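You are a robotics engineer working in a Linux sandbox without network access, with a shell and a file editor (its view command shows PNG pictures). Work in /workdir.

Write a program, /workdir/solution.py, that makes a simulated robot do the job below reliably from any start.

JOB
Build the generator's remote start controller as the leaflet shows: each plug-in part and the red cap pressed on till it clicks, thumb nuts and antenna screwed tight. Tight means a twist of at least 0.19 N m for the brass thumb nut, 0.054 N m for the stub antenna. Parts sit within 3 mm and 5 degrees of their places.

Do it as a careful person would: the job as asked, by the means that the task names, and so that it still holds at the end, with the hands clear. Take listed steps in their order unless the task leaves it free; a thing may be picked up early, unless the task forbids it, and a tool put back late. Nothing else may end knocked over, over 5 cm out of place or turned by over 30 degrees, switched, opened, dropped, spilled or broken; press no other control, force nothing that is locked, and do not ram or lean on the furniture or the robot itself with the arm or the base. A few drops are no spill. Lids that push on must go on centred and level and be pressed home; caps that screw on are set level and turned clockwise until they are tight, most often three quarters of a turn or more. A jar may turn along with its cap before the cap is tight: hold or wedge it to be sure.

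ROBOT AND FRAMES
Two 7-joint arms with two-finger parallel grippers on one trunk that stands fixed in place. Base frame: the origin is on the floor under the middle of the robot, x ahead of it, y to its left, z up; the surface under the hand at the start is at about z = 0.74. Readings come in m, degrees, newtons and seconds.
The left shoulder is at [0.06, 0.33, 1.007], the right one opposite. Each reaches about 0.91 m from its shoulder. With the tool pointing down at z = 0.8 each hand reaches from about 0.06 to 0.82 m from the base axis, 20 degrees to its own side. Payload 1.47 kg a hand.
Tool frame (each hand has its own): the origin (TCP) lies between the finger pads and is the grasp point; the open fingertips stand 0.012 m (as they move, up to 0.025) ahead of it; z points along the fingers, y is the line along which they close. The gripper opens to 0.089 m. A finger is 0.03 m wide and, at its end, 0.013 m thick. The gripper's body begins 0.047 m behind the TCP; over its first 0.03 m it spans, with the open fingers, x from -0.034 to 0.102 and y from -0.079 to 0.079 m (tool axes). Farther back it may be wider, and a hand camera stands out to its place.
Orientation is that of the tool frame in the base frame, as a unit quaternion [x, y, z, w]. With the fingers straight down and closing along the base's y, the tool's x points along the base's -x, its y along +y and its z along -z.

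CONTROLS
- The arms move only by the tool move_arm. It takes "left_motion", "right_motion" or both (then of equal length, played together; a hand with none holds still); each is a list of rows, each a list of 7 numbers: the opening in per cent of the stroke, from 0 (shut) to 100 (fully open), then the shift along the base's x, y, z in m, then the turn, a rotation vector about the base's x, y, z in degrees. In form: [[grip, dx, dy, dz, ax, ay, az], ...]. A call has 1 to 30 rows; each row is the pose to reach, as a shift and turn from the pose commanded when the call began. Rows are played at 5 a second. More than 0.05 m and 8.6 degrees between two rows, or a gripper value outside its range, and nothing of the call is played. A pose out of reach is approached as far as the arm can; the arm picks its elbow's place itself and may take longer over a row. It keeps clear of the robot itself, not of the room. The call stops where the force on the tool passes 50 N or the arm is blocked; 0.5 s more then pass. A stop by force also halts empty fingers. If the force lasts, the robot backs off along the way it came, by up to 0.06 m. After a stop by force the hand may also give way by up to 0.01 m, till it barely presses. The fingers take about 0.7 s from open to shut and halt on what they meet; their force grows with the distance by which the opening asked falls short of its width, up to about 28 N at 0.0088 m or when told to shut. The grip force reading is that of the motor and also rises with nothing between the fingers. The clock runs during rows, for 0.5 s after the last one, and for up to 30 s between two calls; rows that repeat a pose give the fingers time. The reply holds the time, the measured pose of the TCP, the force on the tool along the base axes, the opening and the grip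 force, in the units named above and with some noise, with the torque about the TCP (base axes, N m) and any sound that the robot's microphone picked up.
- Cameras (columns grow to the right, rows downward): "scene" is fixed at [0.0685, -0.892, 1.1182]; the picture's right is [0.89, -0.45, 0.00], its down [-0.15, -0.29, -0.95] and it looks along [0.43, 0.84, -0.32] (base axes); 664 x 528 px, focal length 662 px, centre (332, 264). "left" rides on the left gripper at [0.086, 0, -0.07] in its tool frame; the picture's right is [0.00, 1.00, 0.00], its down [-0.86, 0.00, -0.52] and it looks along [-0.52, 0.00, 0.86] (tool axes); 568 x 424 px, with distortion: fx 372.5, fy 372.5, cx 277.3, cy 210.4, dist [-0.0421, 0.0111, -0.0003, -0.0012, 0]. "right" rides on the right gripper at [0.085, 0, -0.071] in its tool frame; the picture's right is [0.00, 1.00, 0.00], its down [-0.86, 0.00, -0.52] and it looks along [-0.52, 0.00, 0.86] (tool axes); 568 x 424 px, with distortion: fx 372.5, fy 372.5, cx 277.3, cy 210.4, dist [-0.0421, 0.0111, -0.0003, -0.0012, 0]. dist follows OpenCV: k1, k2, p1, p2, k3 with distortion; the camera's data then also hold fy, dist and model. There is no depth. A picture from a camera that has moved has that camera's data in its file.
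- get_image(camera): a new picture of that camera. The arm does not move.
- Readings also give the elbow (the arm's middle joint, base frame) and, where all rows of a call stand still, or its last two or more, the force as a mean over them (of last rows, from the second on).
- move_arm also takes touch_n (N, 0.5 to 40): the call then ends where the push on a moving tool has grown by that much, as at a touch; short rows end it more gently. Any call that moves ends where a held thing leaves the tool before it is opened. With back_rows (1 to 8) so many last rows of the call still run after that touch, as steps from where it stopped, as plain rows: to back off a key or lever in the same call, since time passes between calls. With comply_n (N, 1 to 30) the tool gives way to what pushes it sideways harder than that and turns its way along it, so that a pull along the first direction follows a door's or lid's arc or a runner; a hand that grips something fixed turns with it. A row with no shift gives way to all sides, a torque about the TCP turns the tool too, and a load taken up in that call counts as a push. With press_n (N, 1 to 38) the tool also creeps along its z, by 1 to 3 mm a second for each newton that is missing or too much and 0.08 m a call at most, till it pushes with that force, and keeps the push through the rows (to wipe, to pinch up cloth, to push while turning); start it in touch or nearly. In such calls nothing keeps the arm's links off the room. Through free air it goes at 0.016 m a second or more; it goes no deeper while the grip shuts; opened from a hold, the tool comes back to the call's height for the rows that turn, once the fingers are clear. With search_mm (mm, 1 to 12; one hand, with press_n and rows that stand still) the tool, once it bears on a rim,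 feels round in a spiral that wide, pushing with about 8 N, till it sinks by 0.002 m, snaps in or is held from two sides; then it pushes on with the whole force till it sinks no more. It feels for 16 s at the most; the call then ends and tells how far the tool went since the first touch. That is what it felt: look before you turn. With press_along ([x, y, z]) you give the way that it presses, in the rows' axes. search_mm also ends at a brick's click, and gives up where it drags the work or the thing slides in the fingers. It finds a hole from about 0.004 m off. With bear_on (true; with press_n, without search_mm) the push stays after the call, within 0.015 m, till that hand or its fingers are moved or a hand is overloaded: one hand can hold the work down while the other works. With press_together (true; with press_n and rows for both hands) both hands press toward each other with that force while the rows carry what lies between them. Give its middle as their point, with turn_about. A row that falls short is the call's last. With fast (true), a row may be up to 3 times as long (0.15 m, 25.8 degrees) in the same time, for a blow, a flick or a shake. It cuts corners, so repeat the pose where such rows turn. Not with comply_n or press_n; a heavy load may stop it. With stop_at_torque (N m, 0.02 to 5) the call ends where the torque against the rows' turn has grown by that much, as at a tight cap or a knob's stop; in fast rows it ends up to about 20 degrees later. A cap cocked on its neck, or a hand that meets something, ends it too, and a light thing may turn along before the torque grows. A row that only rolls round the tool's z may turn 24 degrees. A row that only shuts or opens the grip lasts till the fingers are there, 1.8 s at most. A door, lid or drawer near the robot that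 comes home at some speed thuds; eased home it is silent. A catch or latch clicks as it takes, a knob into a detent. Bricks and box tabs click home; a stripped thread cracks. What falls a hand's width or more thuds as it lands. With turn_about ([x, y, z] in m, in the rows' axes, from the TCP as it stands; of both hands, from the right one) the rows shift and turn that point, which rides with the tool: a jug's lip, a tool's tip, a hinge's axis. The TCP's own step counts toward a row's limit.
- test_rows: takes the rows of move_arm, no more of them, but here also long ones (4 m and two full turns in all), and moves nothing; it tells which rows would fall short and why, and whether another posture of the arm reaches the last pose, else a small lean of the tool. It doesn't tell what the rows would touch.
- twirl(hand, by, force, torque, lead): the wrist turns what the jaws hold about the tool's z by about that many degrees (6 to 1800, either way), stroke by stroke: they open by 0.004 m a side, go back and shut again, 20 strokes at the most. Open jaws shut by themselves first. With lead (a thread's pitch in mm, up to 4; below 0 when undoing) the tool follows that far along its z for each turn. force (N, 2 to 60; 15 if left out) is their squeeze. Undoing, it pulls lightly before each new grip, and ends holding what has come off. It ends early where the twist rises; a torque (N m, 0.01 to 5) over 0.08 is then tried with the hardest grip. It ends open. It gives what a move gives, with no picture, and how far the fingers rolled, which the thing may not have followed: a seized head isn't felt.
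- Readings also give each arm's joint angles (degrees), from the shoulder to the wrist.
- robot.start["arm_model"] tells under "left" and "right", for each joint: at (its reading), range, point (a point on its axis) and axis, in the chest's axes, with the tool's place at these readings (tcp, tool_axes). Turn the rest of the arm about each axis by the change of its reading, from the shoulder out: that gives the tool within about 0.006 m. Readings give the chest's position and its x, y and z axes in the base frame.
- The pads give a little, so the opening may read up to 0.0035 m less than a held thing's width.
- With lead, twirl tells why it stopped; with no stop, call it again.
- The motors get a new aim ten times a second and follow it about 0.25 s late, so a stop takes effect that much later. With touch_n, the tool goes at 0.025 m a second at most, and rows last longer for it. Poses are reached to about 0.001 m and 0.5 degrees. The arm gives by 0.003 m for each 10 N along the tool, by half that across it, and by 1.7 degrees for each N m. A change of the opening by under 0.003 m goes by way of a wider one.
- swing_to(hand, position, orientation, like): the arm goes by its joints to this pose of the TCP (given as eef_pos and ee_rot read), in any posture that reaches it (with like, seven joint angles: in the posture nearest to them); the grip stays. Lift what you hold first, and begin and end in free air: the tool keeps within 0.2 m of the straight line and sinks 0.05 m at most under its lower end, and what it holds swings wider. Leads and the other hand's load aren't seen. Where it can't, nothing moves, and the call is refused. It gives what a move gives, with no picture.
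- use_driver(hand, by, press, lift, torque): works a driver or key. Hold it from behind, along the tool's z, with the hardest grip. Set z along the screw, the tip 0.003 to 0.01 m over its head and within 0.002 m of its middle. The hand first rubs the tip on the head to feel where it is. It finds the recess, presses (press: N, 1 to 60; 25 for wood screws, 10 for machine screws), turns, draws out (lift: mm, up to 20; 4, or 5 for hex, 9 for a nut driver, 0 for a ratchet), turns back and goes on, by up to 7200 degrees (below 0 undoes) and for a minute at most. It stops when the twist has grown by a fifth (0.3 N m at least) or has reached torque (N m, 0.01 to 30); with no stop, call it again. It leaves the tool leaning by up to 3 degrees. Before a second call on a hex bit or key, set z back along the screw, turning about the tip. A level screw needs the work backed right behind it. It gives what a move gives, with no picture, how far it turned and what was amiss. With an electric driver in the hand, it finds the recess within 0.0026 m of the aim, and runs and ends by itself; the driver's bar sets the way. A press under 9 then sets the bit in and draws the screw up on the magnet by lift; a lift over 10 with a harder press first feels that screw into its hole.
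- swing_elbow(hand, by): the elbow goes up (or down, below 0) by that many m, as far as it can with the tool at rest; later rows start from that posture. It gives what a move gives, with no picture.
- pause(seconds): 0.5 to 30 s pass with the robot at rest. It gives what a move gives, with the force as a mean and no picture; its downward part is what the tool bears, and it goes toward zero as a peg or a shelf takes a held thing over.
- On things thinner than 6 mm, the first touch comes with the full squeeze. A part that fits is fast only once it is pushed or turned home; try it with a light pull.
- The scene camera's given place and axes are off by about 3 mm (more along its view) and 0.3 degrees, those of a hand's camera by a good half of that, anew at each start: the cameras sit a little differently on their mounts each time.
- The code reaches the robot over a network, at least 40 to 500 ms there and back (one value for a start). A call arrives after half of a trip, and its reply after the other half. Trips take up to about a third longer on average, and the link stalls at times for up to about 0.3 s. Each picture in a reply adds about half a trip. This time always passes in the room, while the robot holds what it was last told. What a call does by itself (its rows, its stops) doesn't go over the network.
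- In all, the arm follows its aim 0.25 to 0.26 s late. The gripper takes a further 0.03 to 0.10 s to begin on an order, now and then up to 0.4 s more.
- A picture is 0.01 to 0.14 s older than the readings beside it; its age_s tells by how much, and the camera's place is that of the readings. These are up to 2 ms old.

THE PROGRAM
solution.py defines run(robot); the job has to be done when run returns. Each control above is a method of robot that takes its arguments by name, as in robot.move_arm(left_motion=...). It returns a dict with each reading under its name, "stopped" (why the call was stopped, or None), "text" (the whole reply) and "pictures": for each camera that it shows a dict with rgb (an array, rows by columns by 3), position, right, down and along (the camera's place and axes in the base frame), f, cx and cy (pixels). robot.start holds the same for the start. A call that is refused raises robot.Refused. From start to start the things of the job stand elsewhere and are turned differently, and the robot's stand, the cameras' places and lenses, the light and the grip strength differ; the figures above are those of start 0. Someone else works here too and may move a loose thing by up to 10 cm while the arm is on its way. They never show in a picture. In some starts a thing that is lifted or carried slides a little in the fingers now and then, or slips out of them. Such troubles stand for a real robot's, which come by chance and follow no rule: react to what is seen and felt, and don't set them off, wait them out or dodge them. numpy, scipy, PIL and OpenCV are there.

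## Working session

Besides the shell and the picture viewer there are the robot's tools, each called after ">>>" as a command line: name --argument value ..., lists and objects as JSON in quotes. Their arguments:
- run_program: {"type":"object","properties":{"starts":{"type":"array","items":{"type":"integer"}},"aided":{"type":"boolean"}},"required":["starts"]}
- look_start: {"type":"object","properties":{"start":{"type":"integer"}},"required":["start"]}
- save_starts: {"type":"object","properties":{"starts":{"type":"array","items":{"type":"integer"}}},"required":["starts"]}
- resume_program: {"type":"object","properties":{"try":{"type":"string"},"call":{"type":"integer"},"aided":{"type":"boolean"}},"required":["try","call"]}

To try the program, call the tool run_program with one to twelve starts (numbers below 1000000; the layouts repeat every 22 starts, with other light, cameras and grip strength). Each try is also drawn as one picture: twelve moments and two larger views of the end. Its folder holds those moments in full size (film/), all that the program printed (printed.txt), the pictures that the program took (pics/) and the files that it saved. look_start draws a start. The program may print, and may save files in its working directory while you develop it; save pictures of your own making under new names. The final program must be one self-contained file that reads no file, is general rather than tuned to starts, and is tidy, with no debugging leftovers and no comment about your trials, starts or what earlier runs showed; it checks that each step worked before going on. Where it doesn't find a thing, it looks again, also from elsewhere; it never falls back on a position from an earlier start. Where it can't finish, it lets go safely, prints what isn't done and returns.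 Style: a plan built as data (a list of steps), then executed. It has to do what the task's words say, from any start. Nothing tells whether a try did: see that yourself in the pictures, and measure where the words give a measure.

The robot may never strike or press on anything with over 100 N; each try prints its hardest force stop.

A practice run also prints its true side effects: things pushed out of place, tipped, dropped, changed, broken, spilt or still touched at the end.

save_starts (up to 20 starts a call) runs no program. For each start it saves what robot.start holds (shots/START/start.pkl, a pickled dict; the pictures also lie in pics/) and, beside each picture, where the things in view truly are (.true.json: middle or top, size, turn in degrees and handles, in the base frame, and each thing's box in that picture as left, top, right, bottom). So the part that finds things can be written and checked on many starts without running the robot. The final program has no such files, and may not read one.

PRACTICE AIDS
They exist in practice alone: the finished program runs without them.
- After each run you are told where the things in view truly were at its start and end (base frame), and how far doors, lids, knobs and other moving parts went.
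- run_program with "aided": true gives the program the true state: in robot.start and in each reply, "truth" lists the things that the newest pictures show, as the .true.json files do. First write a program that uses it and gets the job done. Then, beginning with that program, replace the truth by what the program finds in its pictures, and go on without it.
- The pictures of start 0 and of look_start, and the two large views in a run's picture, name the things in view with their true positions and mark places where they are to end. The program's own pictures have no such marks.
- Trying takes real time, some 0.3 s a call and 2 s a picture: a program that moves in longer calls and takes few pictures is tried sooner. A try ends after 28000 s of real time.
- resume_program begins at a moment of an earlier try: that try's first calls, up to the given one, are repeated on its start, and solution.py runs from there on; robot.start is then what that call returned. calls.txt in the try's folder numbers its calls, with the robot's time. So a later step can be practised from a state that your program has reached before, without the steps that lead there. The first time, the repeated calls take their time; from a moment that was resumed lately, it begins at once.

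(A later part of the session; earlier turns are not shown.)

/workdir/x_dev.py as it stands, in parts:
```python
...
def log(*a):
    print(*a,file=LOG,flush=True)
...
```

>>> run_program --starts '[168,169,170,171,172,173,174,175,183]' --aided true

```text
start 168: the program ran to its end; ended at 5050 s after 2082 calls; force stops 0; side effects: none; picture: runs/029_start168/film.png
truly, at the start (base frame, m): circuit board middle [0.512, 0.32, 0.755], turned -93.0 degrees; clear cover middle [0.767, -0.06, 0.785], turned -87.0 degrees; cube relay middle [0.634, -0.551, 0.751], turned -100.0 degrees; cube relay middle [0.709, -0.302, 0.751], turned -77.0 degrees; cube relay middle [0.552, -0.552, 0.76], turned -103.0 degrees; cube relay middle [0.548, -0.246, 0.751], turned -85.0 degrees; yellow blade fuse middle [0.425, -0.221, 0.744], turned -82.0 degrees; green blade fuse middle [0.492, -0.55, 0.744], turned -152.0 degrees; red blade fuse middle [0.624, -0.242, 0.744], turned -12.0 degrees; blue blade fuse middle [0.428, -0.366, 0.744], turned 97.0 degrees; green terminal block middle [0.805, -0.265, 0.753], turned -111.0 degrees; orange terminal block middle [0.687, -0.262, 0.753], turned 154.0 degrees; blue wireless module middle [0.765, -0.322, 0.75], turned 106.0 degrees; red timer module middle [0.725, -0.376, 0.75], turned -52.0 degrees; stub antenna middle [0.764, 0.339, 0.8], turned -97.0 degrees; red mushroom cap middle [0.519, -0.007, 0.77], turned -113.0 degrees
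truly, at the end (base frame, m): circuit board middle [0.546, -0.051, 0.783], turned -90.0 degrees; clear cover middle [0.545, -0.05, 0.803], turned -90.0 degrees; cube relay middle [0.592, -0.116, 0.798], turned 90.0 degrees; cube relay middle [0.592, -0.029, 0.798], turned 90.0 degrees; cube relay middle [0.592, 0.015, 0.798], turned -90.0 degrees; cube relay middle [0.592, -0.073, 0.797], turned 90.0 degrees; yellow blade fuse middle [0.546, 0.007, 0.791], turned -90.0 degrees; green blade fuse middle [0.546, -0.018, 0.79], turned 90.0 degrees; red blade fuse middle [0.546, -0.084, 0.79], turned 90.0 degrees; blue blade fuse middle [0.546, -0.109, 0.791], turned 90.0 degrees; green terminal block middle [0.498, 0.015, 0.79], turned -90.0 degrees; orange terminal block middle [0.498, -0.027, 0.79], turned -90.0 degrees; blue wireless module middle [0.498, -0.071, 0.789], turned -90.0 degrees; red timer module middle [0.498, -0.116, 0.789], turned -90.0 degrees; stub antenna middle [0.595, -0.13, 0.874], turned -24.0 degrees; red mushroom cap middle [0.5, 0.025, 0.845], turned 74.0 degrees
brass thumb nut: the brass thumb nut did not get tight on its seat
brass thumb nut: the brass thumb nut did not get tight on its seat
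brass thumb nut: the brass thumb nut did not get tight on its seat
brass thumb nut: the brass thumb nut did not get tight on its seat
green blade fuse: the green blade fuse is not where it was
blue blade fuse: the blue blade fuse is not where it was
blue blade fuse: the blue blade fuse is not where it was
orange terminal block: the orange terminal block is not where it was
orange terminal block: the orange terminal block is not where it was
brass thumb nut: the brass thumb nut is not where it was
ALL DONE

start 169: the program ran to its end; ended at 2927 s after 1106 calls; force stops 0; side effects: none; picture: runs/029_start169/film.png
truly, at the start (base frame, m): circuit board middle [0.521, 0.291, 0.755], turned -79.0 degrees; clear cover middle [0.772, -0.085, 0.785], turned -91.0 degrees; cube relay middle [0.688, -0.465, 0.76], turned -138.0 degrees; cube relay middle [0.593, -0.513, 0.76], turned 156.0 degrees; cube relay middle [0.717, -0.29, 0.751], turned -61.0 degrees; cube relay middle [0.426, -0.338, 0.76], turned 101.0 degrees; yellow blade fuse middle [0.781, -0.387, 0.744], turned -97.0 degrees; green blade fuse middle [0.77, -0.301, 0.744], turned -111.0 degrees; red blade fuse middle [0.7, -0.404, 0.744], turned 48.0 degrees; blue blade fuse middle [0.421, -0.152, 0.744], turned 48.0 degrees; green terminal block middle [0.529, -0.244, 0.753], turned 49.0 degrees; orange terminal block middle [0.657, -0.547, 0.753], turned 5.0 degrees; blue wireless module middle [0.428, -0.226, 0.75], turned -60.0 degrees; red timer module middle [0.46, -0.507, 0.75], turned 68.0 degrees; stub antenna middle [0.786, 0.302, 0.8], turned -72.0 degrees; red mushroom cap middle [0.777, 0.386, 0.752], turned -28.0 degrees
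truly, at the end (base frame, m): circuit board middle [0.546, -0.05, 0.783], turned -90.0 degrees; clear cover middle [0.545, -0.05, 0.803], turned -90.0 degrees; cube relay middle [0.592, -0.028, 0.798], turned 90.0 degrees; cube relay middle [0.592, -0.072, 0.798], turned 90.0 degrees; cube relay middle [0.591, -0.116, 0.798], turned 90.0 degrees; cube relay middle [0.592, 0.016, 0.798], turned -90.0 degrees; yellow blade fuse middle [0.546, 0.008, 0.79], turned -90.0 degrees; green blade fuse middle [0.546, -0.017, 0.79], turned 90.0 degrees; red blade fuse middle [0.545, -0.083, 0.791], turned 90.0 degrees; blue blade fuse middle [0.546, -0.108, 0.79], turned 90.0 degrees; green terminal block middle [0.498, 0.016, 0.79], turned -89.0 degrees; orange terminal block middle [0.498, -0.026, 0.79], turned -90.0 degrees; blue wireless module middle [0.498, -0.071, 0.789], turned -90.0 degrees; red timer module middle [0.498, -0.116, 0.789], turned -90.0 degrees; stub antenna middle [0.595, -0.13, 0.874], turned 128.0 degrees; red mushroom cap middle [0.499, 0.025, 0.845], turned -107.0 degrees
brass thumb nut: the brass thumb nut is not where it was
red mushroom cap: the red mushroom cap cannot be looked at
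ALL DONE

start 170: the program ran to its end; ended at 3778 s after 1344 calls; force stops 0; side effects: sc cover is still touched; picture: runs/029_start170/film.png
truly, at the start (base frame, m): circuit board middle [0.485, 0.441, 0.755], turned 95.0 degrees; clear cover middle [0.722, 0.039, 0.785], turned -93.0 degrees; cube relay middle [0.369, -0.294, 0.76], turned 33.0 degrees; cube relay middle [0.399, -0.439, 0.751], turned 156.0 degrees; cube relay middle [0.645, -0.181, 0.76], turned 118.0 degrees; cube relay middle [0.735, -0.224, 0.76], turned -154.0 degrees; yellow blade fuse middle [0.64, -0.347, 0.744], turned -63.0 degrees; green blade fuse middle [0.372, 0.018, 0.744], turned -41.0 degrees; red blade fuse middle [0.384, -0.226, 0.744], turned 0.0 degrees; blue blade fuse middle [0.762, -0.296, 0.744], turned -135.0 degrees; green terminal block middle [0.491, -0.146, 0.747], turned -173.0 degrees; orange terminal block middle [0.505, -0.448, 0.753], turned -40.0 degrees; blue wireless module middle [0.703, -0.326, 0.75], turned 170.0 degrees; red timer module middle [0.399, -0.152, 0.751], turned -167.0 degrees; stub antenna middle [0.694, 0.465, 0.8], turned -68.0 degrees; red mushroom cap middle [0.646, 0.499, 0.77], turned 132.0 degrees
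truly, at the end (base frame, m): circuit board middle [0.496, 0.049, 0.783], turned -90.0 degrees; clear cover middle [0.72, 0.04, 0.898], turned -93.0 degrees; cube relay middle [0.543, -0.21, 0.774], turned 95.0 degrees; cube relay middle [0.541, 0.028, 0.798], turned -90.0 degrees; cube relay middle [0.542, 0.116, 0.798], turned 90.0 degrees; cube relay middle [0.542, 0.073, 0.799], turned 90.0 degrees; yellow blade fuse middle [0.496, 0.107, 0.79], turned 90.0 degrees; green blade fuse middle [0.495, 0.082, 0.791], turned 90.0 degrees; green terminal block middle [0.448, 0.115, 0.79], turned -90.0 degrees; orange terminal block middle [0.448, 0.073, 0.79], turned -90.0 degrees; stub antenna middle [0.694, 0.465, 0.8], turned -68.0 degrees; red mushroom cap middle [0.646, 0.499, 0.77], turned 132.0 degrees; brass thumb nut middle [0.495, 0.137, 0.778], turned -63.0 degrees; brass thumb nut middle [0.733, 0.324, 0.765], turned -38.0 degrees; brass thumb nut middle [0.754, 0.241, 0.747], turned -88.0 degrees; leaflet middle [0.933, 0.069, 0.873], turned -90.0 degrees
brass thumb nut: the fingers met something on their way down to the brass thumb nut
blue blade fuse: the blue blade fuse is not where it was
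blue wireless module: the blue wireless module is not where it was
cube relay: the cube relay is not where it was
cube relay: the cube relay is not where it was
cube relay: the cube relay is not where it was
cube relay: the right arm did not get where it was sent
cube relay: the cube relay did not find its seat
cube relay: the cube relay is not where it was
cube relay: the cube relay is not where it was
cube relay: the cube relay is not where it was
cube relay: the cube relay is not where it was
cube relay: the cube relay is not where it was
cube relay: the cube relay is not where it was
cube relay: the cube relay is not where it was
cube relay: the cube relay is not where it was
clear cover: there is no clear way
clear cover: there is no clear way
clear cover: there is no clear way
clear cover: there is no clear way
clear cover: there is no clear way
clear cover: there is no clear way
clear cover: there is no clear way
GAVE UP [14, 15]
The arms are not parked: there is no clear way

start 171: the program ran to its end; ended at 3547 s after 1337 calls; force stops 0; side effects: none; picture: runs/029_start171/film.png
truly, at the start (base frame, m): circuit board middle [0.312, 0.278, 0.755], turned -170.0 degrees; clear cover middle [0.565, 0.0, 0.785], turned -90.0 degrees; cube relay middle [0.31, -0.502, 0.76], turned 14.0 degrees; cube relay middle [0.342, -0.203, 0.76], turned -89.0 degrees; cube relay middle [0.587, -0.187, 0.76], turned 99.0 degrees; cube relay middle [0.242, -0.481, 0.76], turned 105.0 degrees; yellow blade fuse middle [0.225, -0.318, 0.744], turned 83.0 degrees; green blade fuse middle [0.416, -0.484, 0.744], turned -116.0 degrees; red blade fuse middle [0.573, -0.413, 0.744], turned 115.0 degrees; blue blade fuse middle [0.518, -0.286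, 0.744], turned 39.0 degrees; green terminal block middle [0.504, -0.44, 0.753], turned 76.0 degrees; orange terminal block middle [0.224, -0.206, 0.753], turned 18.0 degrees; blue wireless module middle [0.584, -0.278, 0.75], turned 61.0 degrees; red timer module middle [0.273, -0.161, 0.762], turned 111.0 degrees; stub antenna middle [0.532, 0.369, 0.8], turned -89.0 degrees; red mushroom cap middle [0.498, 0.154, 0.752], turned 117.0 degrees
truly, at the end (base frame, m): circuit board middle [0.345, 0.0, 0.783], turned -91.0 degrees; clear cover middle [0.344, 0.001, 0.803], turned -90.0 degrees; cube relay middle [0.39, -0.066, 0.798], turned -91.0 degrees; cube relay middle [0.391, 0.022, 0.798], turned -91.0 degrees; cube relay middle [0.391, -0.022, 0.797], turned 90.0 degrees; yellow blade fuse middle [0.217, -0.307, 0.744], turned 134.0 degrees; red blade fuse middle [0.345, -0.033, 0.79], turned 89.0 degrees; blue blade fuse middle [0.345, -0.058, 0.79], turned 89.0 degrees; blue wireless module middle [0.297, -0.02, 0.789], turned -90.0 degrees; red timer module middle [0.297, -0.065, 0.788], turned -90.0 degrees; stub antenna middle [0.395, -0.079, 0.874], turned -118.0 degrees; brass thumb nut middle [0.345, -0.087, 0.778], turned 97.0 degrees; brass thumb nut middle [0.345, -0.147, 0.769], turned -143.0 degrees; relay holder middle [0.36, -0.325, 0.75], turned -90.0 degrees
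circuit board: the brass thumb nut is not where it was
yellow blade fuse: the yellow blade fuse is not where it was
yellow blade fuse: the yellow blade fuse is not where it was
yellow blade fuse: the yellow blade fuse is not where it was
yellow blade fuse: the left arm did not get where it was sent
yellow blade fuse: the yellow blade fuse is not where it was
yellow blade fuse: the left arm did not get where it was sent
yellow blade fuse: the yellow blade fuse is not where it was
green terminal block: the green terminal block is not where it was
brass thumb nut: the brass thumb nut is not where it was
brass thumb nut: the brass thumb nut is not where it was
stub antenna: there is no clear way
GAVE UP [3]

start 172: the program ran to its end; ended at 4259 s after 1623 calls; force stops 0; side effects: none; picture: runs/029_start172/film.png
truly, at the start (base frame, m): circuit board middle [0.511, 0.297, 0.755], turned -92.0 degrees; clear cover middle [0.773, -0.048, 0.785], turned -93.0 degrees; cube relay middle [0.674, -0.537, 0.76], turned -167.0 degrees; cube relay middle [0.627, -0.193, 0.772], turned -49.0 degrees; cube relay middle [0.707, -0.39, 0.76], turned 131.0 degrees; cube relay middle [0.56, -0.245, 0.758], turned 90.0 degrees; yellow blade fuse middle [0.766, -0.268, 0.744], turned 97.0 degrees; green blade fuse middle [0.58, -0.555, 0.744], turned 22.0 degrees; red blade fuse middle [0.833, -0.408, 0.744], turned 165.0 degrees; blue blade fuse middle [0.836, -0.318, 0.744], turned -155.0 degrees; green terminal block middle [0.673, -0.248, 0.753], turned -84.0 degrees; orange terminal block middle [0.515, -0.198, 0.765], turned 5.0 degrees; blue wireless module middle [0.737, -0.304, 0.75], turned 169.0 degrees; red timer module middle [0.52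, -0.534, 0.75], turned 146.0 degrees; stub antenna middle [0.703, 0.366, 0.8], turned -91.0 degrees; red mushroom cap middle [0.478, -0.007, 0.77], turned -44.0 degrees
truly, at the end (base frame, m): circuit board middle [0.544, -0.051, 0.783], turned -90.0 degrees; clear cover middle [0.546, -0.049, 0.803], turned -90.0 degrees; cube relay middle [0.591, -0.072, 0.797], turned -90.0 degrees; cube relay middle [0.591, 0.016, 0.798], turned -90.0 degrees; cube relay middle [0.59, -0.028, 0.798], turned 90.0 degrees; cube relay middle [0.591, -0.117, 0.798], turned -90.0 degrees; green blade fuse middle [0.55, -0.005, 0.787], turned -90.0 degrees; red blade fuse middle [0.545, -0.084, 0.791], turned 90.0 degrees; blue blade fuse middle [0.545, -0.109, 0.79], turned 90.0 degrees; blue wireless module middle [0.497, -0.072, 0.788], turned -90.0 degrees; red timer module middle [0.497, -0.117, 0.789], turned -90.0 degrees; stub antenna middle [0.596, -0.129, 0.874], turned -89.0 degrees; brass thumb nut middle [0.545, -0.137, 0.778], turned 3.0 degrees; brass thumb nut middle [0.545, 0.097, 0.769], turned 167.0 degrees; brass thumb nut middle [0.545, -0.197, 0.769], turned -164.0 degrees; relay holder middle [0.56, -0.375, 0.75], turned -90.0 degrees
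green blade fuse: the green blade fuse is not where it was
green blade fuse: no green blade fuse was found
green blade fuse: no green blade fuse was found
green blade fuse: no green blade fuse was found
green blade fuse: no green blade fuse was found
green blade fuse: no green blade fuse was found
green blade fuse: no green blade fuse was found
brass thumb nut: there is no clear way
red mushroom cap: the red mushroom cap cannot be looked at
GAVE UP [4]

start 173: the program ran to its end; ended at 3303 s after 1181 calls; force stops 0; side effects: none; picture: runs/029_start173/film.png
truly, at the start (base frame, m): circuit board middle [0.511, 0.363, 0.755], turned -77.0 degrees; clear cover middle [0.773, -0.003, 0.785], turned -90.0 degrees; cube relay middle [0.53, -0.192, 0.758], turned -180.0 degrees; cube relay middle [0.773, -0.201, 0.76], turned -157.0 degrees; cube relay middle [0.703, -0.288, 0.76], turned -102.0 degrees; cube relay middle [0.683, -0.479, 0.76], turned -28.0 degrees; yellow blade fuse middle [0.715, -0.187, 0.744], turned -51.0 degrees; green blade fuse middle [0.418, -0.13, 0.744], turned -81.0 degrees; red blade fuse middle [0.436, -0.209, 0.744], turned 158.0 degrees; blue blade fuse middle [0.407, 0.034, 0.744], turned -10.0 degrees; green terminal block middle [0.567, -0.47, 0.747], turned -26.0 degrees; orange terminal block middle [0.562, -0.502, 0.753], turned -177.0 degrees; blue wireless module middle [0.474, -0.154, 0.762], turned -28.0 degrees; red timer module middle [0.427, -0.454, 0.75], turned -57.0 degrees; stub antenna middle [0.715, 0.391, 0.8], turned -81.0 degrees; red mushroom cap middle [0.816, 0.405, 0.752], turned 24.0 degrees
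truly, at the end (base frame, m): circuit board middle [0.546, -0.001, 0.783], turned -90.0 degrees; clear cover middle [0.544, -0.001, 0.803], turned -90.0 degrees; cube relay middle [0.593, -0.066, 0.798], turned 90.0 degrees; cube relay middle [0.592, 0.066, 0.798], turned -90.0 degrees; cube relay middle [0.591, 0.022, 0.798], turned 90.0 degrees; cube relay middle [0.592, -0.022, 0.797], turned 90.0 degrees; yellow blade fuse middle [0.546, 0.057, 0.79], turned -90.0 degrees; green blade fuse middle [0.546, 0.032, 0.79], turned 90.0 degrees; red blade fuse middle [0.546, -0.034, 0.79], turned 90.0 degrees; blue blade fuse middle [0.546, -0.059, 0.79], turned 90.0 degrees; green terminal block middle [0.498, 0.066, 0.79], turned -90.0 degrees; orange terminal block middle [0.498, 0.024, 0.79], turned -89.0 degrees; blue wireless module middle [0.498, -0.021, 0.788], turned -91.0 degrees; red timer module middle [0.498, -0.067, 0.788], turned -90.0 degrees; stub antenna middle [0.594, -0.081, 0.874], turned -89.0 degrees; red mushroom cap middle [0.499, 0.074, 0.845], turned 3.0 degrees
brass thumb nut: the fingers met something on their way down to the brass thumb nut
brass thumb nut: the brass thumb nut is not where it was
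red mushroom cap: the fingers met something on their way down to the red mushroom cap
ALL DONE

start 174: the program ran to its end; ended at 3590 s after 1417 calls; force stops 0; side effects: none; picture: runs/029_start174/film.png
truly, at the start (base frame, m): circuit board middle [0.512, 0.356, 0.755], turned -81.0 degrees; clear cover middle [0.772, 0.004, 0.785], turned -91.0 degrees; cube relay middle [0.697, -0.198, 0.76], turned -157.0 degrees; cube relay middle [0.772, -0.247, 0.76], turned 25.0 degrees; cube relay middle [0.751, -0.351, 0.76], turned 147.0 degrees; cube relay middle [0.692, -0.432, 0.76], turned -13.0 degrees; yellow blade fuse middle [0.71, -0.276, 0.744], turned -130.0 degrees; green blade fuse middle [0.468, -0.194, 0.744], turned 175.0 degrees; red blade fuse middle [0.552, -0.494, 0.744], turned -77.0 degrees; blue blade fuse middle [0.628, -0.196, 0.744], turned 104.0 degrees; green terminal block middle [0.578, -0.143, 0.765], turned -113.0 degrees; orange terminal block middle [0.562, -0.199, 0.753], turned -75.0 degrees; blue wireless module middle [0.483, -0.13, 0.762], turned 158.0 degrees; red timer module middle [0.695, -0.381, 0.75], turned 81.0 degrees; red mushroom cap middle [0.789, 0.256, 0.752], turned -110.0 degrees; brass thumb nut middle [0.588, 0.126, 0.762], turned 74.0 degrees
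truly, at the end (base frame, m): circuit board middle [0.545, -0.001, 0.783], turned -90.0 degrees; clear cover middle [0.545, 0.0, 0.803], turned -90.0 degrees; cube relay middle [0.591, 0.065, 0.798], turned 90.0 degrees; cube relay middle [0.591, 0.022, 0.797], turned -90.0 degrees; cube relay middle [0.591, -0.022, 0.797], turned 90.0 degrees; cube relay middle [0.591, -0.067, 0.798], turned -90.0 degrees; yellow blade fuse middle [0.545, 0.057, 0.79], turned 90.0 degrees; green blade fuse middle [0.546, 0.032, 0.79], turned 90.0 degrees; red blade fuse middle [0.546, -0.034, 0.79], turned 90.0 degrees; blue blade fuse middle [0.545, -0.059, 0.79], turned 90.0 degrees; green terminal block middle [0.497, 0.065, 0.79], turned -91.0 degrees; orange terminal block middle [0.497, 0.023, 0.79], turned -90.0 degrees; blue wireless module middle [0.497, -0.021, 0.789], turned -90.0 degrees; red timer module middle [0.497, -0.066, 0.789], turned -90.0 degrees; stub antenna middle [0.594, -0.08, 0.874], turned -113.0 degrees; red mushroom cap middle [0.5, 0.075, 0.845], turned -4.0 degrees
circuit board: the blue wireless module is not where it was
yellow blade fuse: the yellow blade fuse is not where it was
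brass thumb nut: the brass thumb nut is not where it was
brass thumb nut: the brass thumb nut is not where it was
ALL DONE

start 175: the program ran to its end; ended at 3419 s after 1218 calls; force stops 0; side effects: none; picture: runs/029_start175/film.png
truly, at the start (base frame, m): circuit board middle [0.432, 0.337, 0.755], turned 97.0 degrees; clear cover middle [0.687, 0.001, 0.785], turned -90.0 degrees; cube relay middle [0.563, -0.472, 0.76], turned 94.0 degrees; cube relay middle [0.644, -0.246, 0.76], turned 172.0 degrees; cube relay middle [0.322, -0.33, 0.751], turned 88.0 degrees; cube relay middle [0.426, -0.49, 0.76], turned 59.0 degrees; yellow blade fuse middle [0.35, -0.43, 0.744], turned 21.0 degrees; green blade fuse middle [0.553, -0.149, 0.75], turned 180.0 degrees; red blade fuse middle [0.746, -0.22, 0.744], turned 162.0 degrees; blue blade fuse middle [0.343, -0.266, 0.744], turned 139.0 degrees; green terminal block middle [0.594, -0.01, 0.753], turned -87.0 degrees; orange terminal block middle [0.643, -0.296, 0.753], turned 112.0 degrees; blue wireless module middle [0.357, -0.364, 0.757], turned -39.0 degrees; red timer module middle [0.487, -0.127, 0.762], turned -120.0 degrees; stub antenna middle [0.716, 0.36, 0.8], turned -114.0 degrees; red mushroom cap middle [0.499, 0.006, 0.77], turned 154.0 degrees
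truly, at the end (base frame, m): circuit board middle [0.446, -0.001, 0.783], turned -90.0 degrees; clear cover middle [0.445, 0.0, 0.803], turned -90.0 degrees; cube relay middle [0.492, 0.021, 0.798], turned -90.0 degrees; cube relay middle [0.492, 0.065, 0.798], turned 90.0 degrees; cube relay middle [0.491, -0.067, 0.798], turned 90.0 degrees; cube relay middle [0.492, -0.022, 0.798], turned -90.0 degrees; yellow blade fuse middle [0.446, 0.057, 0.79], turned 90.0 degrees; green blade fuse middle [0.446, 0.032, 0.791], turned 90.0 degrees; red blade fuse middle [0.446, -0.034, 0.791], turned 90.0 degrees; blue blade fuse middle [0.446, -0.059, 0.791], turned 90.0 degrees; orange terminal block middle [0.398, 0.023, 0.79], turned -90.0 degrees; blue wireless module middle [0.361, -0.374, 0.752], turned -68.0 degrees; red timer module middle [0.398, -0.067, 0.788], turned -90.0 degrees; stub antenna middle [0.495, -0.08, 0.874], turned -135.0 degrees; red mushroom cap middle [0.399, 0.075, 0.845], turned 2.0 degrees; brass thumb nut middle [0.445, 0.147, 0.769], turned 121.0 degrees
circuit board: the red mushroom cap is not where it was
green terminal block: the green terminal block is not where it was
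blue wireless module: the fingers met something on their way down to the blue wireless module
blue wireless module: the fingers met something on their way down to the blue wireless module
blue wireless module: the fingers met something on their way down to the blue wireless module
blue wireless module: the fingers met something on their way down to the blue wireless module
blue wireless module: the fingers met something on their way down to the blue wireless module
blue wireless module: the fingers met something on their way down to the blue wireless module
blue wireless module: the fingers met something on their way down to the blue wireless module
GAVE UP [9]

start 183: the program ran to its end; ended at 5366 s after 2487 calls; force stops 0; side effects: sc fuse1 on the floor; sc fuse3 on the floor; picture: runs/029_start183/film.png
truly, at the start (base frame, m): circuit board middle [0.511, 0.319, 0.755], turned -89.0 degrees; clear cover middle [0.765, 0.0, 0.785], turned -90.0 degrees; cube relay middle [0.643, -0.111, 0.772], turned -47.0 degrees; cube relay middle [0.571, -0.16, 0.772], turned 71.0 degrees; cube relay middle [0.635, -0.2, 0.751], turned 150.0 degrees; cube relay middle [0.669, -0.472, 0.76], turned 51.0 degrees; yellow blade fuse middle [0.429, -0.398, 0.744], turned -108.0 degrees; green blade fuse middle [0.414, -0.196, 0.744], turned 67.0 degrees; red blade fuse middle [0.586, -0.502, 0.744], turned -4.0 degrees; blue blade fuse middle [0.734, -0.264, 0.744], turned 98.0 degrees; green terminal block middle [0.719, -0.199, 0.753], turned 89.0 degrees; orange terminal block middle [0.497, -0.191, 0.747], turned -176.0 degrees; blue wireless module middle [0.73, -0.354, 0.75], turned 129.0 degrees; red timer module middle [0.533, -0.488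, 0.75], turned -121.0 degrees; stub antenna middle [0.718, 0.35, 0.8], turned -95.0 degrees; red mushroom cap middle [0.763, 0.352, 0.755], turned -9.0 degrees
truly, at the end (base frame, m): circuit board middle [0.545, -0.001, 0.783], turned -90.0 degrees; clear cover middle [0.544, 0.0, 0.803], turned -90.0 degrees; cube relay middle [0.59, 0.021, 0.798], turned -90.0 degrees; cube relay middle [0.591, 0.066, 0.797], turned -90.0 degrees; cube relay middle [0.592, -0.067, 0.798], turned -90.0 degrees; cube relay middle [0.592, -0.022, 0.798], turned 90.0 degrees; yellow blade fuse middle [0.546, 0.057, 0.791], turned 90.0 degrees; red blade fuse middle [0.546, -0.034, 0.79], turned 90.0 degrees; blue blade fuse middle [0.486, 0.05, 0.015], turned -37.0 degrees; green terminal block middle [0.497, 0.065, 0.79], turned -89.0 degrees; orange terminal block middle [0.497, 0.023, 0.79], turned -89.0 degrees; blue wireless module middle [0.497, -0.022, 0.789], turned -90.0 degrees; red timer module middle [0.498, -0.067, 0.789], turned -90.0 degrees; stub antenna middle [0.594, -0.08, 0.874], turned -121.0 degrees; red mushroom cap middle [0.499, 0.075, 0.845], turned 166.0 degrees; brass thumb nut middle [0.545, -0.087, 0.778], turned 19.0 degrees
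brass thumb nut: the brass thumb nut is not where it was
yellow blade fuse: the yellow blade fuse is not where it was
green blade fuse: there is no clear way
green blade fuse: the green blade fuse is not where it was
green blade fuse: no green blade fuse was found
green blade fuse: no green blade fuse was found
green blade fuse: no green blade fuse was found
green blade fuse: no green blade fuse was found
green blade fuse: no green blade fuse was found
blue blade fuse: the blue blade fuse is not where it was
blue blade fuse: no blue blade fuse was found
blue blade fuse: no blue blade fuse was found
blue blade fuse: no blue blade fuse was found
blue blade fuse: no blue blade fuse was found
blue blade fuse: no blue blade fuse was found
blue blade fuse: no blue blade fuse was found
cube relay: the cube relay is not where it was
brass thumb nut: the brass thumb nut is not where it was
brass thumb nut: the brass thumb nut is not where it was
brass thumb nut: the brass thumb nut is not where it was
brass thumb nut: the brass thumb nut is not where it was
brass thumb nut: the brass thumb nut is not where it was
brass thumb nut: the brass thumb nut is not where it was
brass thumb nut: the brass thumb nut is not where it was
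brass thumb nut: the brass thumb nut is not where it was
brass thumb nut: the brass thumb nut is not where it was
red mushroom cap: the fingers met something on their way down to the red mushroom cap
GAVE UP [4, 6, 17]
```

```bash
cd /workdir; tail -130 mem.txt | sort -k2 -n | tail -1; cat > hl.sh <<'EOF'
#!/bin/bash
# hl.sh RUN STEP [width]: only the high-level lines of a step, with call numbers
awk -v k=$2 '$1 ~ /^[0-9]+$/ {n=$1} /^=== STEP/{on=($3==k)} on && ($1 !~ /^[0-9]+$/ || /stopped|heard|REFUSED/) {if ($1 ~ /^[0-9]+$/) {s=$0; sub(/.* p \[/,"p [",s); print $1,$2,s} else print n": "$0}' runs/$1/log.txt | sed -E "s/; the commanded pose is now the measured one//; s/'//g; s/, / /g; s/stopped in row ([0-9]+) \((left|right) hand\)/STOP\1/; s/the (left|right) tool went since the first touch/went/; s/-?0\.0 /0 /g; s/brass thumb //; s/ blade//; s/ T \[[^]]*\]//" | cut -c1-${3:-170}
EOF
chmod +x hl.sh; ./hl.sh 029_start183 4 | head -40;  ./hl.sh 029_start183 6 | head -24
```

```text
00:27 3500
417: === STEP 4 green fuse cpu 316
424: INSPECT green fuse at [414.0 -196.0 744.0] tilt 86.9 moved 0.6 support 0.67 cpu 10 TRUTH d [0.2 -0.1 -0.5] tilt 87/87 yaw -112/67
424: TAKE green fuse left tilt 42 45 firm 0.67 slack 0.006 width 0.029 goal [543.09 32.62 784.2] 0
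427 swing_to 427 swing_to REFUSED it found no way there; nothing moved
437: THERE True 806 2.6 0.5 TRUTH d [0.2 -0.1 -0.5] tilt 87/87 yaw -112/67
448: HOLD [3.6 -0.1 2.3 0.3 9.4 -0.3] 806 0.4 0.55 TRUTH d [0.6 0.5 0.3] tilt 9/2 yaw -89/91
450: HOLD [-0.6 0 0.6 -0.2 -0.2 -0.1] 806 1.1 0.59 TRUTH d [0.9 1.1 -0.5] tilt 4/3 yaw -89/91
454: HEIGHT 15.8 off [-0.8  2.4]
456: HEIGHT 10.5 off [-1.1  2.8]
458 swing_to 458 swing_to REFUSED it found no way there; nothing moved
464: TRAVEL there is no clear way left [543.52 2.87 848.01 -95.35 94.49 49.2] [45.0 79.0 29.0 36.0 -63.0 126.0 -45.0] [-46.0 -29.0 4.0 132.0 2.0 77.0 117.0]
464: RECOVER there is no clear way
465 swing p [374.5 520.4 1026.2] F [0.6 -1.8 -0.1] g 0 14.6 heard: thud stopped (left hand): the held thing left the tool
465: TRAVEL the left arm did not get where it was sent left [421.84 -177.75 809.44 83.28 -125.91 24.55] [17.0 40 35.0 105.0 18.0 30 -84.0] [-38.0 -21.0 8.0 128.0 -1.0 74.
465: RECOVER the green fuse is not where it was
569: RECOVER no green fuse was found
662: RECOVER no green fuse was found
755: RECOVER no green fuse was found
848: RECOVER no green fuse was found
941: GAVE UP no green fuse was found
941: RECOVER None
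973: === STEP 6 blue fuse cpu 496
979: INSPECT blue fuse at [734.0 -264.0 744.0] tilt 86.9 moved 0.4 support 0.59 cpu 11 TRUTH d [-0.3 0.1 -0.1] tilt 87/87 yaw -82/98
979: TAKE blue fuse right tilt 42 45 firm 0.69 slack 0.006 width 0.029 goal [544.48 -58.37 784.2] 0
984: THERE True 806 3.4 0.56 TRUTH d [-0.3 0.1 -0.1] tilt 87/87 yaw -82/98
992 swing p [544.6 -82.9 912.1] F [-0.1 -0.6 0.5] g 0 14.9 stopped (right hand): the held thing left the tool
992: TRAVEL the right arm did not get where it was sent right [544.85 -82.2 852.41 -101.72 100.18 42.13] [-18.0 24.0 35.0 120 50 41.0 63.0] [-19.0 17.0 35.0 118.0 48.0 49
992: RECOVER the blue fuse is not where it was
993 move_ p [544.7 -82.6 958.5] F [-0.1 -0.9 1.2] g 0 14.6 heard: thud
1097: RECOVER no blue fuse was found
1190: RECOVER no blue fuse was found
1283: RECOVER no blue fuse was found
1376: RECOVER no blue fuse was found
1469: RECOVER no blue fuse was found
1562: GAVE UP no blue fuse was found
1562: RECOVER None
```

```bash
cd /workdir; ./hl.sh 029_start172 4 | head -24; echo; ./hl.sh 029_start171 3 | head -60
```

```text
424: === STEP 4 green fuse cpu 339
430: INSPECT green fuse at [580 -556.0 744.0] tilt 86.9 moved 0.6 support 0.71 cpu 23 TRUTH d [0.3 -0.6 -0.4] tilt 87/87 yaw -157/22
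430: TAKE green fuse right tilt 37 50 firm 0.71 slack 0.006 width 0.029 goal [545.48 -17.99 784.2] 0
433: THERE True 502 1.0 0.46 TRUTH d [0.3 -0.6 -0.4] tilt 87/87 yaw -157/22
444: HOLD [-0.4 0 2.8 0.5 8.2 -0.9] 277 0.3 0.53 TRUTH d [0.5 2.2 -2.2] tilt 8/1 yaw -89/91
446: HOLD [-0.2 -0.5 0 0 -0.5 -0.2] 277 0.4 0.57 TRUTH d [0.4 1.4 -3.0] tilt 1/9 yaw -90/90
450 move_ p [545.6 -42.8 826.2] F [-0.3 -0.9 0.7] g 29.5 28.0 STOP4: TOUCH; 
450: HEIGHT 9.0 off [0. 0.]
451 move_ p [548.9 -39.6 820.3] F [0.4 0.3 1.4] g 29.5 28.1 went: [0.0033 0.0031 -0.0056] STOP2: it sank and bears again or is held from two sides
452: HEIGHT 3.1 off [2.8 3.2]
456: RELEASE green fuse [551.41 -10.61 782.37 -1.17 0.74 -90.8]
464: RISE None 2 720 -1.4 0.06 TRUTH d [-4.5 -13.0 2.4] tilt 0/180 yaw -90/-90
464: RECOVER the green fuse is not where it was
569: RECOVER no green fuse was found
662: RECOVER no green fuse was found
755: RECOVER no green fuse was found
848: RECOVER no green fuse was found
941: RECOVER no green fuse was found
1034: GAVE UP no green fuse was found
1034: RECOVER None

296: === STEP 3 yellow fuse cpu 231
300: INSPECT yellow fuse at [224.0 -318.0 744.0] tilt 86.9 moved 1.3 support 0.4 cpu 3 TRUTH d [-1.3 0.1 -0.4] tilt 87/87 yaw -99/83
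300: SLIDE yellow fuse right tilt 30 firm -0.72 slack 0.003 width 0.042 by [-12.0 6.0 1.0 0 0 0.0]
303: THERE True 472 2.3 0.32 TRUTH d [-1.3 0.1 -0.4] tilt 87/87 yaw -99/83
313: INSPECT yellow fuse at [216.0 -316.0 744.0] tilt 86.9 moved 4.6 support 0.41 cpu 3 TRUTH d [-0.7 1.7 -0.4] tilt 87/87 yaw -68/108
313: SLIDE yellow fuse right tilt 30 firm 0.73 slack 0.0045000000000000005 width 0.029 by [0 12.0 1.0 0 0 25.0]
316: THERE True 688 3.1 0.26 TRUTH d [-0.7 1.7 -0.4] tilt 87/87 yaw -68/108
325: INSPECT yellow fuse at [215.0 -306.0 744.0] tilt 86.9 moved 2.7 support 0.46 cpu 4 TRUTH d [-1.5 1.3 -0.4] tilt 87/87 yaw -47/134
325: TAKE yellow fuse left tilt 62 25 firm 0.64 slack 0.006 width 0.029 goal [344.04 57.66 784.2] 0
329: THERE True 802 3.1 0.57 TRUTH d [-1.5 1.3 -0.4] tilt 87/87 yaw -47/134
335: RECOVER the yellow fuse is not where it was
346: INSPECT yellow fuse at [215.0 -306.0 744.0] tilt 86.9 moved 1.8 support 0.44 cpu 6 TRUTH d [-1.8 1.3 -0.4] tilt 87/87 yaw -48/134
346: TAKE yellow fuse left tilt 62 25 firm 0.64 slack 0.006 width 0.029 goal [344.04 57.66 784.2] 0
349: THERE True 802 2.1 0.33 TRUTH d [-1.8 1.3 -0.4] tilt 87/87 yaw -48/134
355: RECOVER the yellow fuse is not where it was
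404: INSPECT yellow fuse at [215.0 -305.0 744.0] tilt 86.9 moved 1.7 support 0.44 cpu 3 TRUTH d [-2.1 1.5 -0.4] tilt 87/87 yaw -48/134
404: TAKE yellow fuse left tilt 47 40 firm 0.63 slack 0.006 width 0.029 goal [344.04 57.66 784.2] 0
406 swing_to 406 swing_to REFUSED it found no way there; nothing moved
413: THERE True 839 2.9 0.3 TRUTH d [-2.1 1.5 -0.4] tilt 87/87 yaw -48/134
414 move_ p [200.1 -288.9 804.7] F [-1.6 -0.1 -0.2] g 41.3 0 left hand out of reach approached as far as the arm can: row 2 (row 2: the arm would meet the robots body; sh
417: RECOVER the yellow fuse is not where it was
466: INSPECT yellow fuse at [214.0 -305.0 744.0] tilt 86.9 moved 2.5 support 0.45 cpu 3 TRUTH d [-2.6 2.4 -0.4] tilt 87/87 yaw -45/134
466: TAKE yellow fuse left tilt 32 55 firm 0.75 slack 0.006 width 0.029 goal [344.04 57.66 784.2] 0
468 swing_to 468 swing_to REFUSED it found no way there; nothing moved
474: TRAVEL the left arm did not get where it was sent left [199.75 -289.81 806.68 149.83 -62.5 42.76] [49.0 39.0 36.0 106.0 -78.0 36.0 92.0] [-70 -33.0 140 116.0 -7.0 15
474: RECOVER the left arm did not get where it was sent
479: INSPECT yellow fuse at [215.0 -306.0 744.0] tilt 86.9 moved 1.0 support 0.44 cpu 4 TRUTH d [-2.2 1.4 -0.4] tilt 87/87 yaw -46/134
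479: TAKE yellow fuse left tilt 47 40 firm 0.63 slack 0.006 width 0.029 goal [344.04 57.66 784.2] 0
481 swing_to 481 swing_to REFUSED it found no way there; nothing moved
488: THERE True 839 0.7 0.33 TRUTH d [-2.2 1.4 -0.4] tilt 87/87 yaw -46/134
494: RECOVER the yellow fuse is not where it was
543: INSPECT yellow fuse at [215.0 -306.0 744.0] tilt 86.9 moved 1.6 support 0.43 cpu 5 TRUTH d [-1.7 1.3 -0.4] tilt 87/87 yaw -47/134
543: TAKE yellow fuse left tilt 32 55 firm 0.75 slack 0.006 width 0.029 goal [344.04 57.66 784.2] 0
545 swing_to 545 swing_to REFUSED it found no way there; nothing moved
553: TRAVEL the left arm did not get where it was sent left [201.16 -290.36 806.68 60.27 137.28 -17.2] [48.0 39.0 36.0 106.0 -79.0 35.0 -89.0] [20 48.0 64.0 110 -91.0 55.
553: RECOVER the left arm did not get where it was sent
558: INSPECT yellow fuse at [215.0 -305.0 744.0] tilt 86.9 moved 0.7 support 0.44 cpu 5 TRUTH d [-2.3 1.6 -0.4] tilt 87/87 yaw -47/134
558: TAKE yellow fuse left tilt 62 25 firm 0.64 slack 0.006 width 0.029 goal [344.04 57.66 784.2] 0
561: THERE True 802 3.0 0.27 TRUTH d [-2.3 1.6 -0.4] tilt 87/87 yaw -47/134
567: GAVE UP the yellow fuse is not where it was
567: RECOVER None
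```

```bash
cd /workdir; ./hl.sh 029_start170 13 150| head -30; ./hl.sh 029_start170 14 150| head -50;  ./hl.sh 029_start170 15 190| head -7
```

```text
927: === STEP 13 cube relay cpu 684
933: INSPECT cube relay at [369.0 -295.0 760.0] tilt 0 moved 1.0 support 0.54 cpu 11 TRUTH d [0 -0.5 -0.0] tilt 0/0 yaw 33/33
933: TAKE cube relay right tilt 5 5 firm 1.36 slack 0.006 width 0.022 goal [540.89 26.25 784.2] 0
936: THERE True 734 2.3 0.4 TRUTH d [0 -0.5 -0.0] tilt 0/0 yaw 33/33
943: HOLD [-0.4 -0.3 0 0 0.8 0.1] 732 1.2 0.46 TRUTH d [0.3 -0.4 -0.3] tilt 1/0 yaw 90/90
947 move_ p [546.2 27.2 830.7] F [-0.2 -0.1 -0.8] g 21.5 27.3 STOP4: TOUCH; 
947: HEIGHT 7.0 off [1.2 1.4]
949: HEIGHT 2.5 off [1.7 1.9]
953: RELEASE cube relay [542.48 28.1 786.22 -0.73 3.3 90.0]
961: RISE None 2 1935 1.9 0.15 TRUTH d [-1.1 -1.7 -1.9] tilt 0/4 yaw 90/90
961: RECOVER the cube relay is not where it was
975: INSPECT cube relay at [542.0 28.0 803.0] tilt 3.4 moved 0 support 0.25 cpu 11 TRUTH d [-0.1 -0.1 4.6] tilt 3/4 yaw -91/90
975: RECOVER the cube relay is not where it was
988: INSPECT cube relay at [540 29.0 804.0] tilt 0 moved 0 support 0.12 cpu 12 TRUTH d [-2.2 0.8 6.1] tilt 0/4 yaw -90/90
988: RECOVER the cube relay is not where it was
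996: INSPECT cube relay at [399.0 -439.0 751.0] tilt 90 moved 0.4 support 0.48 cpu 11 TRUTH d [-0.3 -0.2 -0.1] tilt 90/90 yaw -87/156
996: TAKE cube relay right tilt 30 60 firm 1.37 slack 0.006 width 0.028 goal [548.65 -345.3 768.0] 0
999: THERE True 764 3.8 0.57 TRUTH d [-0.3 -0.2 -0.1] tilt 90/90 yaw -87/156
1006 swing_to 1006 swing_to REFUSED it found no way there; nothing moved
1015: HOLD [-0.1 0.2 0.1 -0.2 -0.6 -0.2] 609 0.8 0.4 TRUTH d [0 -0.4 -0.6] tilt 1/0 yaw 60/-120
1016 move_ p [539.0 -362.4 790.1] F [-0.1 -0.2 -0.7] g 28.0 27.5 STOP17: TOUCH; 
1016: RELEASE cube relay [549.29 -344.66 767.59 -0.18 0.25 60.11]
1026: INSPECT cube relay at [549.0 -344.0 780.0] tilt 0 moved 0.8 support 0.58 cpu 7 TRUTH d [0 0 -0.0] tilt 0/0 yaw 62/-120
1026: TAKE cube relay right tilt 0 0 firm 1.58 slack 0.006 width 0.022 goal [540.89 26.25 784.2] 0
1028: THERE True 686 2.4 0.55 TRUTH d [0 0 -0.0] tilt 0/0 yaw 62/-120
1035: TRAVEL the right arm did not get where it was sent right [539.87 26.26 852.19 0.31 180.01 -0.0] [8.0 36.0 36.0 93.0 -24.0 58.0 -129.0] [8.0 37.0
1035: RECOVER the right arm did not get where it was sent
1038: HOLD [-0.4 0.2 0.8 0.1 1.6 -0.1] 790 2.0 0.49 TRUTH d [0.8 -0.1 -0.6] tilt 2/0 yaw 62/-118
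1039 move_ p [548.0 -342.6 799.2] F [0.7 -1.1 -0.1] g 21.5 28.0 STOP17: TOUCH; 
1039: RELEASE cube relay [549.8 -343.35 767.47 0.13 0.06 61.39]
1225: === STEP 14 cube relay cpu 899
1232: INSPECT stub antenna at [727.0 -9.0 840.0] tilt 78.1 moved 58.2 support 0.26 cpu 10 TRUTH d [33.0 -473.7 40.0] tilt 78/0 yaw -168/-68
1239: INSPECT stub antenna at [694.0 465.0 800.0] tilt 0 moved 30.6 support 0.48 cpu 14 TRUTH d [-0.1 0.3 0.5] tilt 0/0 yaw 3/-68
1246: INSPECT cube relay at [727.0 -9.0 840.0] tilt 78.1 moved 0 support 0.03 cpu 7 TRUTH d [186.0 -36.7 42.0] tilt 78/2 yaw -168/-90
1246: RECOVER the cube relay is not where it was
1256: INSPECT cube relay at [757.0 -69.0 834.0] tilt 136.0 moved 25.3 support 0.35 cpu 3 TRUTH d [216.3 -97.2 35.9] tilt 136/2 yaw 9/-90
1256: TAKE cube relay left tilt 46 0 firm 1.59 slack 0.006 width 0.028 goal [510.85 332.32 750.9] 90
1260: THERE False 1096 0.4 -0.01 TRUTH d [216.3 -97.2 35.9] tilt 136/2 yaw 9/-90
1260: RECOVER the cube relay is not where it was
1271: INSPECT cube relay at [761.0 -61.0 832.0] tilt 43.2 moved 29.3 support 0.37 cpu 3 TRUTH d [219.9 -89.2 34.5] tilt 43/2 yaw -1/-90
1271: TAKE cube relay left tilt 43 0 firm 1.5 slack 0.003 width 0.022 goal [540.73 -17.75 784.2] 0
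1275: THERE True 543 1.0 0.19 TRUTH d [219.9 -89.2 34.5] tilt 43/2 yaw -1/-90
1281: RECOVER the cube relay is not where it was
1292: INSPECT cube relay at [771.0 -5.0 826.0] tilt 90.6 moved 0 support -0.03 cpu 3 TRUTH d [230.1 -32.8 27.8] tilt 91/2 yaw 180/-90
1292: RECOVER the cube relay is not where it was
1301: INSPECT cube relay at [859.0 -79.0 767.0] tilt 43.1 moved 13.0 support 0.62 cpu 3 TRUTH d [317.6 -107.0 -31.1] tilt 43/2 yaw 88/-90
1301: TAKE cube relay right tilt 52 35 firm 1.29 slack 0.006 width 0.028 goal [548.65 -345.3 768.0] 0
1305: THERE False 1061 -0.1 0.05 TRUTH d [317.6 -107.0 -31.1] tilt 43/2 yaw 88/-90
1305: RECOVER the cube relay is not where it was
1315: INSPECT cube relay at [893.0 -27.0 764.0] tilt 37.2 moved 0 support -0.01 cpu 2 TRUTH d [351.7 -55.4 -33.9] tilt 37/2 yaw 111/-90
1315: RECOVER the cube relay is not where it was
1322: INSPECT cube relay at [753.0 -66.0 834.0] tilt 50.4 moved 16.4 support 0.39 cpu 4 TRUTH d [211.6 -94.3 35.9] tilt 50/2 yaw 180/-90
1322: TAKE cube relay left tilt 50 0 firm 1.33 slack 0.006 width 0.022 goal [540.73 -17.75 784.2] 0
1326: THERE False 689 -2.2 0.03 TRUTH d [211.6 -94.3 35.9] tilt 50/2 yaw 180/-90
1326: GAVE UP the cube relay is not where it was
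1326: RECOVER None
1327: === STEP 15 clear cover cpu 1076
1333: INSPECT clear cover at [722.0 39.0 785.0] tilt 0 moved 0.3 support 0.55 cpu 2 TRUTH d [-0.4 -0.3 -0.3] tilt 0/0 yaw -93/-93
1333: TAKE clear cover left tilt 5 5 firm 1.12 slack 0.006 width 0.068 goal [494.99 49.54 760.0] 0
1336: THERE True 0.3 TRUTH d [-0.4 -0.3 -0.3] tilt 0/0 yaw -93/-93
1342: TRAVEL there is no clear way left [493.45 49.55 928.3 0.48 175.01 -0.02] [-1.0 10 37.0 115.0 -11.0 54.0 -139.0] [10 61.0 36.0 46.0 -34.0 76.0 -147.0]
1342: RECOVER there is no clear way
1343: TRAVEL there is no clear way left [720.07 38.78 868.3 4.77 174.95 -0.21] [10 62.0 35.0 46.0 -34.0 75.0 -147.0] [13.0 62.0 35.0 36.0 -33.0 84.0 -150.0]
```

```bash
cd /workdir; ./hl.sh 029_start175 9 150| head -22; echo; ./hl.sh 029_start168 1 130| head -12;  ./hl.sh 029_start168 2 130| head -30
```

```text
657: === STEP 9 blue wireless module cpu 494
663: INSPECT blue wireless module at [356.0 -365.0 757.0] tilt 59.6 moved 0.7 support 0.58 cpu 12 TRUTH d [-1.0 -1.3 0.1] tilt 60/57 yaw -39/-40
663: TAKE blue wireless module right tilt 36 35 firm 1.27 slack 0.0015 width 0.036000000000000004 goal [526.41 -325.8 767.3] 0
666: THERE True 943 1.9 0.53 TRUTH d [-1.0 -1.3 0.1] tilt 60/57 yaw -39/-40
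670 move_ p [340.2 -348.4 794.1] F [0 1.0 3.6] g 39.3 0.1 STOP3: TOUCH; 
670: RECOVER the fingers met something on their way down to the blue wireless module
677: INSPECT blue wireless module at [356.0 -365.0 757.0] tilt 59.9 moved 0.3 support 0.59 cpu 7 TRUTH d [-1.3 -1.2 0.2] tilt 60/57 yaw -38/-38
677: TAKE blue wireless module right tilt 0 0 firm 0.79 slack 0.0022 width 0.032 goal [524.13 -327.28 775.87] 60
681: THERE True 729 1.1 0.34 TRUTH d [-1.3 -1.2 0.2] tilt 60/57 yaw -38/-38
685 move_ p [357.7 -363.7 777.4] F [0 -1.2 0.3] g 36.1 0.1 STOP5: TOUCH; 
685: RECOVER the fingers met something on their way down to the blue wireless module
692: INSPECT blue wireless module at [356.0 -365.0 757.0] tilt 59.2 moved 0.6 support 0.6 cpu 6 TRUTH d [-0.8 -1.4 -0.1] tilt 59/57 yaw -38/-38
692: TAKE blue wireless module right tilt 34 40 firm 1.28 slack 0.0015 width 0.036000000000000004 goal [526.41 -325.8 767.3] 0
695: THERE True 943 2.0 0.44 TRUTH d [-0.8 -1.4 -0.1] tilt 59/57 yaw -38/-38
699 move_ p [343.7 -343.5 795.1] F [0.5 0.7 3.5] g 39.3 0 STOP3: TOUCH; 
699: RECOVER the fingers met something on their way down to the blue wireless module
706: INSPECT blue wireless module at [357.0 -366.0 757.0] tilt 59.8 moved 1.2 support 0.59 cpu 7 TRUTH d [-0.9 -1.0 -0.2] tilt 60/57 yaw -40/-41
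706: TAKE blue wireless module right tilt 36 40 firm 1.15 slack 0.0015 width 0.036000000000000004 goal [526.41 -325.8 767.3] 0
708: THERE True 943 2.1 0.42 TRUTH d [-0.9 -1.0 -0.2] tilt 60/57 yaw -40/-41
711 move_ p [343.8 -343.2 794.0] F [-0.1 -0.9 2.9] g 39.3 0 STOP3: TOUCH; 
711: RECOVER the fingers met something on their way down to the blue wireless module
718: INSPECT blue wireless module at [360 -372.0 752.0] tilt 12.3 moved 8.3 support 0.69 cpu 6 TRUTH d [-0.7 -0.9 0.4] tilt 12/12 yaw -66/-67

147: === STEP 1 nut cpu 244
154: INSPECT nut at [423.0 117.0 748.0] tilt 0 moved 0.4 support 0.57 cpu 5 
154: TAKE nut left tilt 0 0 firm 1.53 slack 0.006 width 0.025 goal [544.44 37.2 777.2] 0
157: THERE True 525 3.2 0.45 
166: HOLD [-0.5 0 -0.2 0 -0.8 0.1] 503 2.7 0.47 
168: HOLD [0 0 0 -0.1 0.2 0.1] 503 2.5 0.48 
172 move_ p [540.5 44.8 806.0] F [0 1.9 0.9] g 24.9 23.4 STOP6: TOUCH; 
172: HEIGHT 6.6 off [0.5 0.6]
172: HEIGHT 6.6 off [0.5 0.6]
172: RELEASE nut [544.9 37.82 776.84 -0.36 -0.31 120.3]
174: ROLL -84 23
184: TWIST False
882: === STEP 2 nut cpu 268
889: INSPECT nut at [598.0 -303.0 768.0] tilt 0.3 moved 0.8 support 0.6 cpu 4 
889: TAKE nut right tilt 0 0 firm 1.53 slack 0.006 width 0.025 goal [544.88 -136.8 777.2] 0
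892: THERE True 514 2.5 0.55 
901: HOLD [0.4 0.1 0.2 -1.1 3.3 0.1] 477 2.9 0.36 
904 move_ p [542.7 -146.5 808.9] F [0 -0.5 0.6] g 25.2 23.0 STOP4: TOUCH; 
904: HEIGHT 14.1 off [0.6 0.1]
905 move_ p [542.6 -145.8 799.3] F [0.5 -1.4 0.2] g 24.5 22.6 went: [0.0004 0.0007 -0.0028] STOP2: it sank and bears again or is h
906: HEIGHT 4.7 off [0.3 1.5]
906: RELEASE nut [545.2 -135.33 774.95 0.87 1.52 -103.89]
908: ROLL -77 23
918: TWIST False
954 move_ p [544.5 -135.9 800.2] F [0.3 0.6 0.7] g 29.5 0.2 STOP19: the torque grew by the amount asked
957: TWIST False
959 move_ p [545.2 -137.5 799.7] F [0.9 -0.6 0.4] g 24.8 13.2 STOP3: the torque grew by the amount asked
962 twirl p [544.9 -136.0 799.7] F [0.4 -0.1 0.3] g 38.2 0.1 fingers rolled: 1.0 strokes: 2 stopped: the twist at the wrist rose t
968: TWIST True
970: SAVED s2 call 970
```

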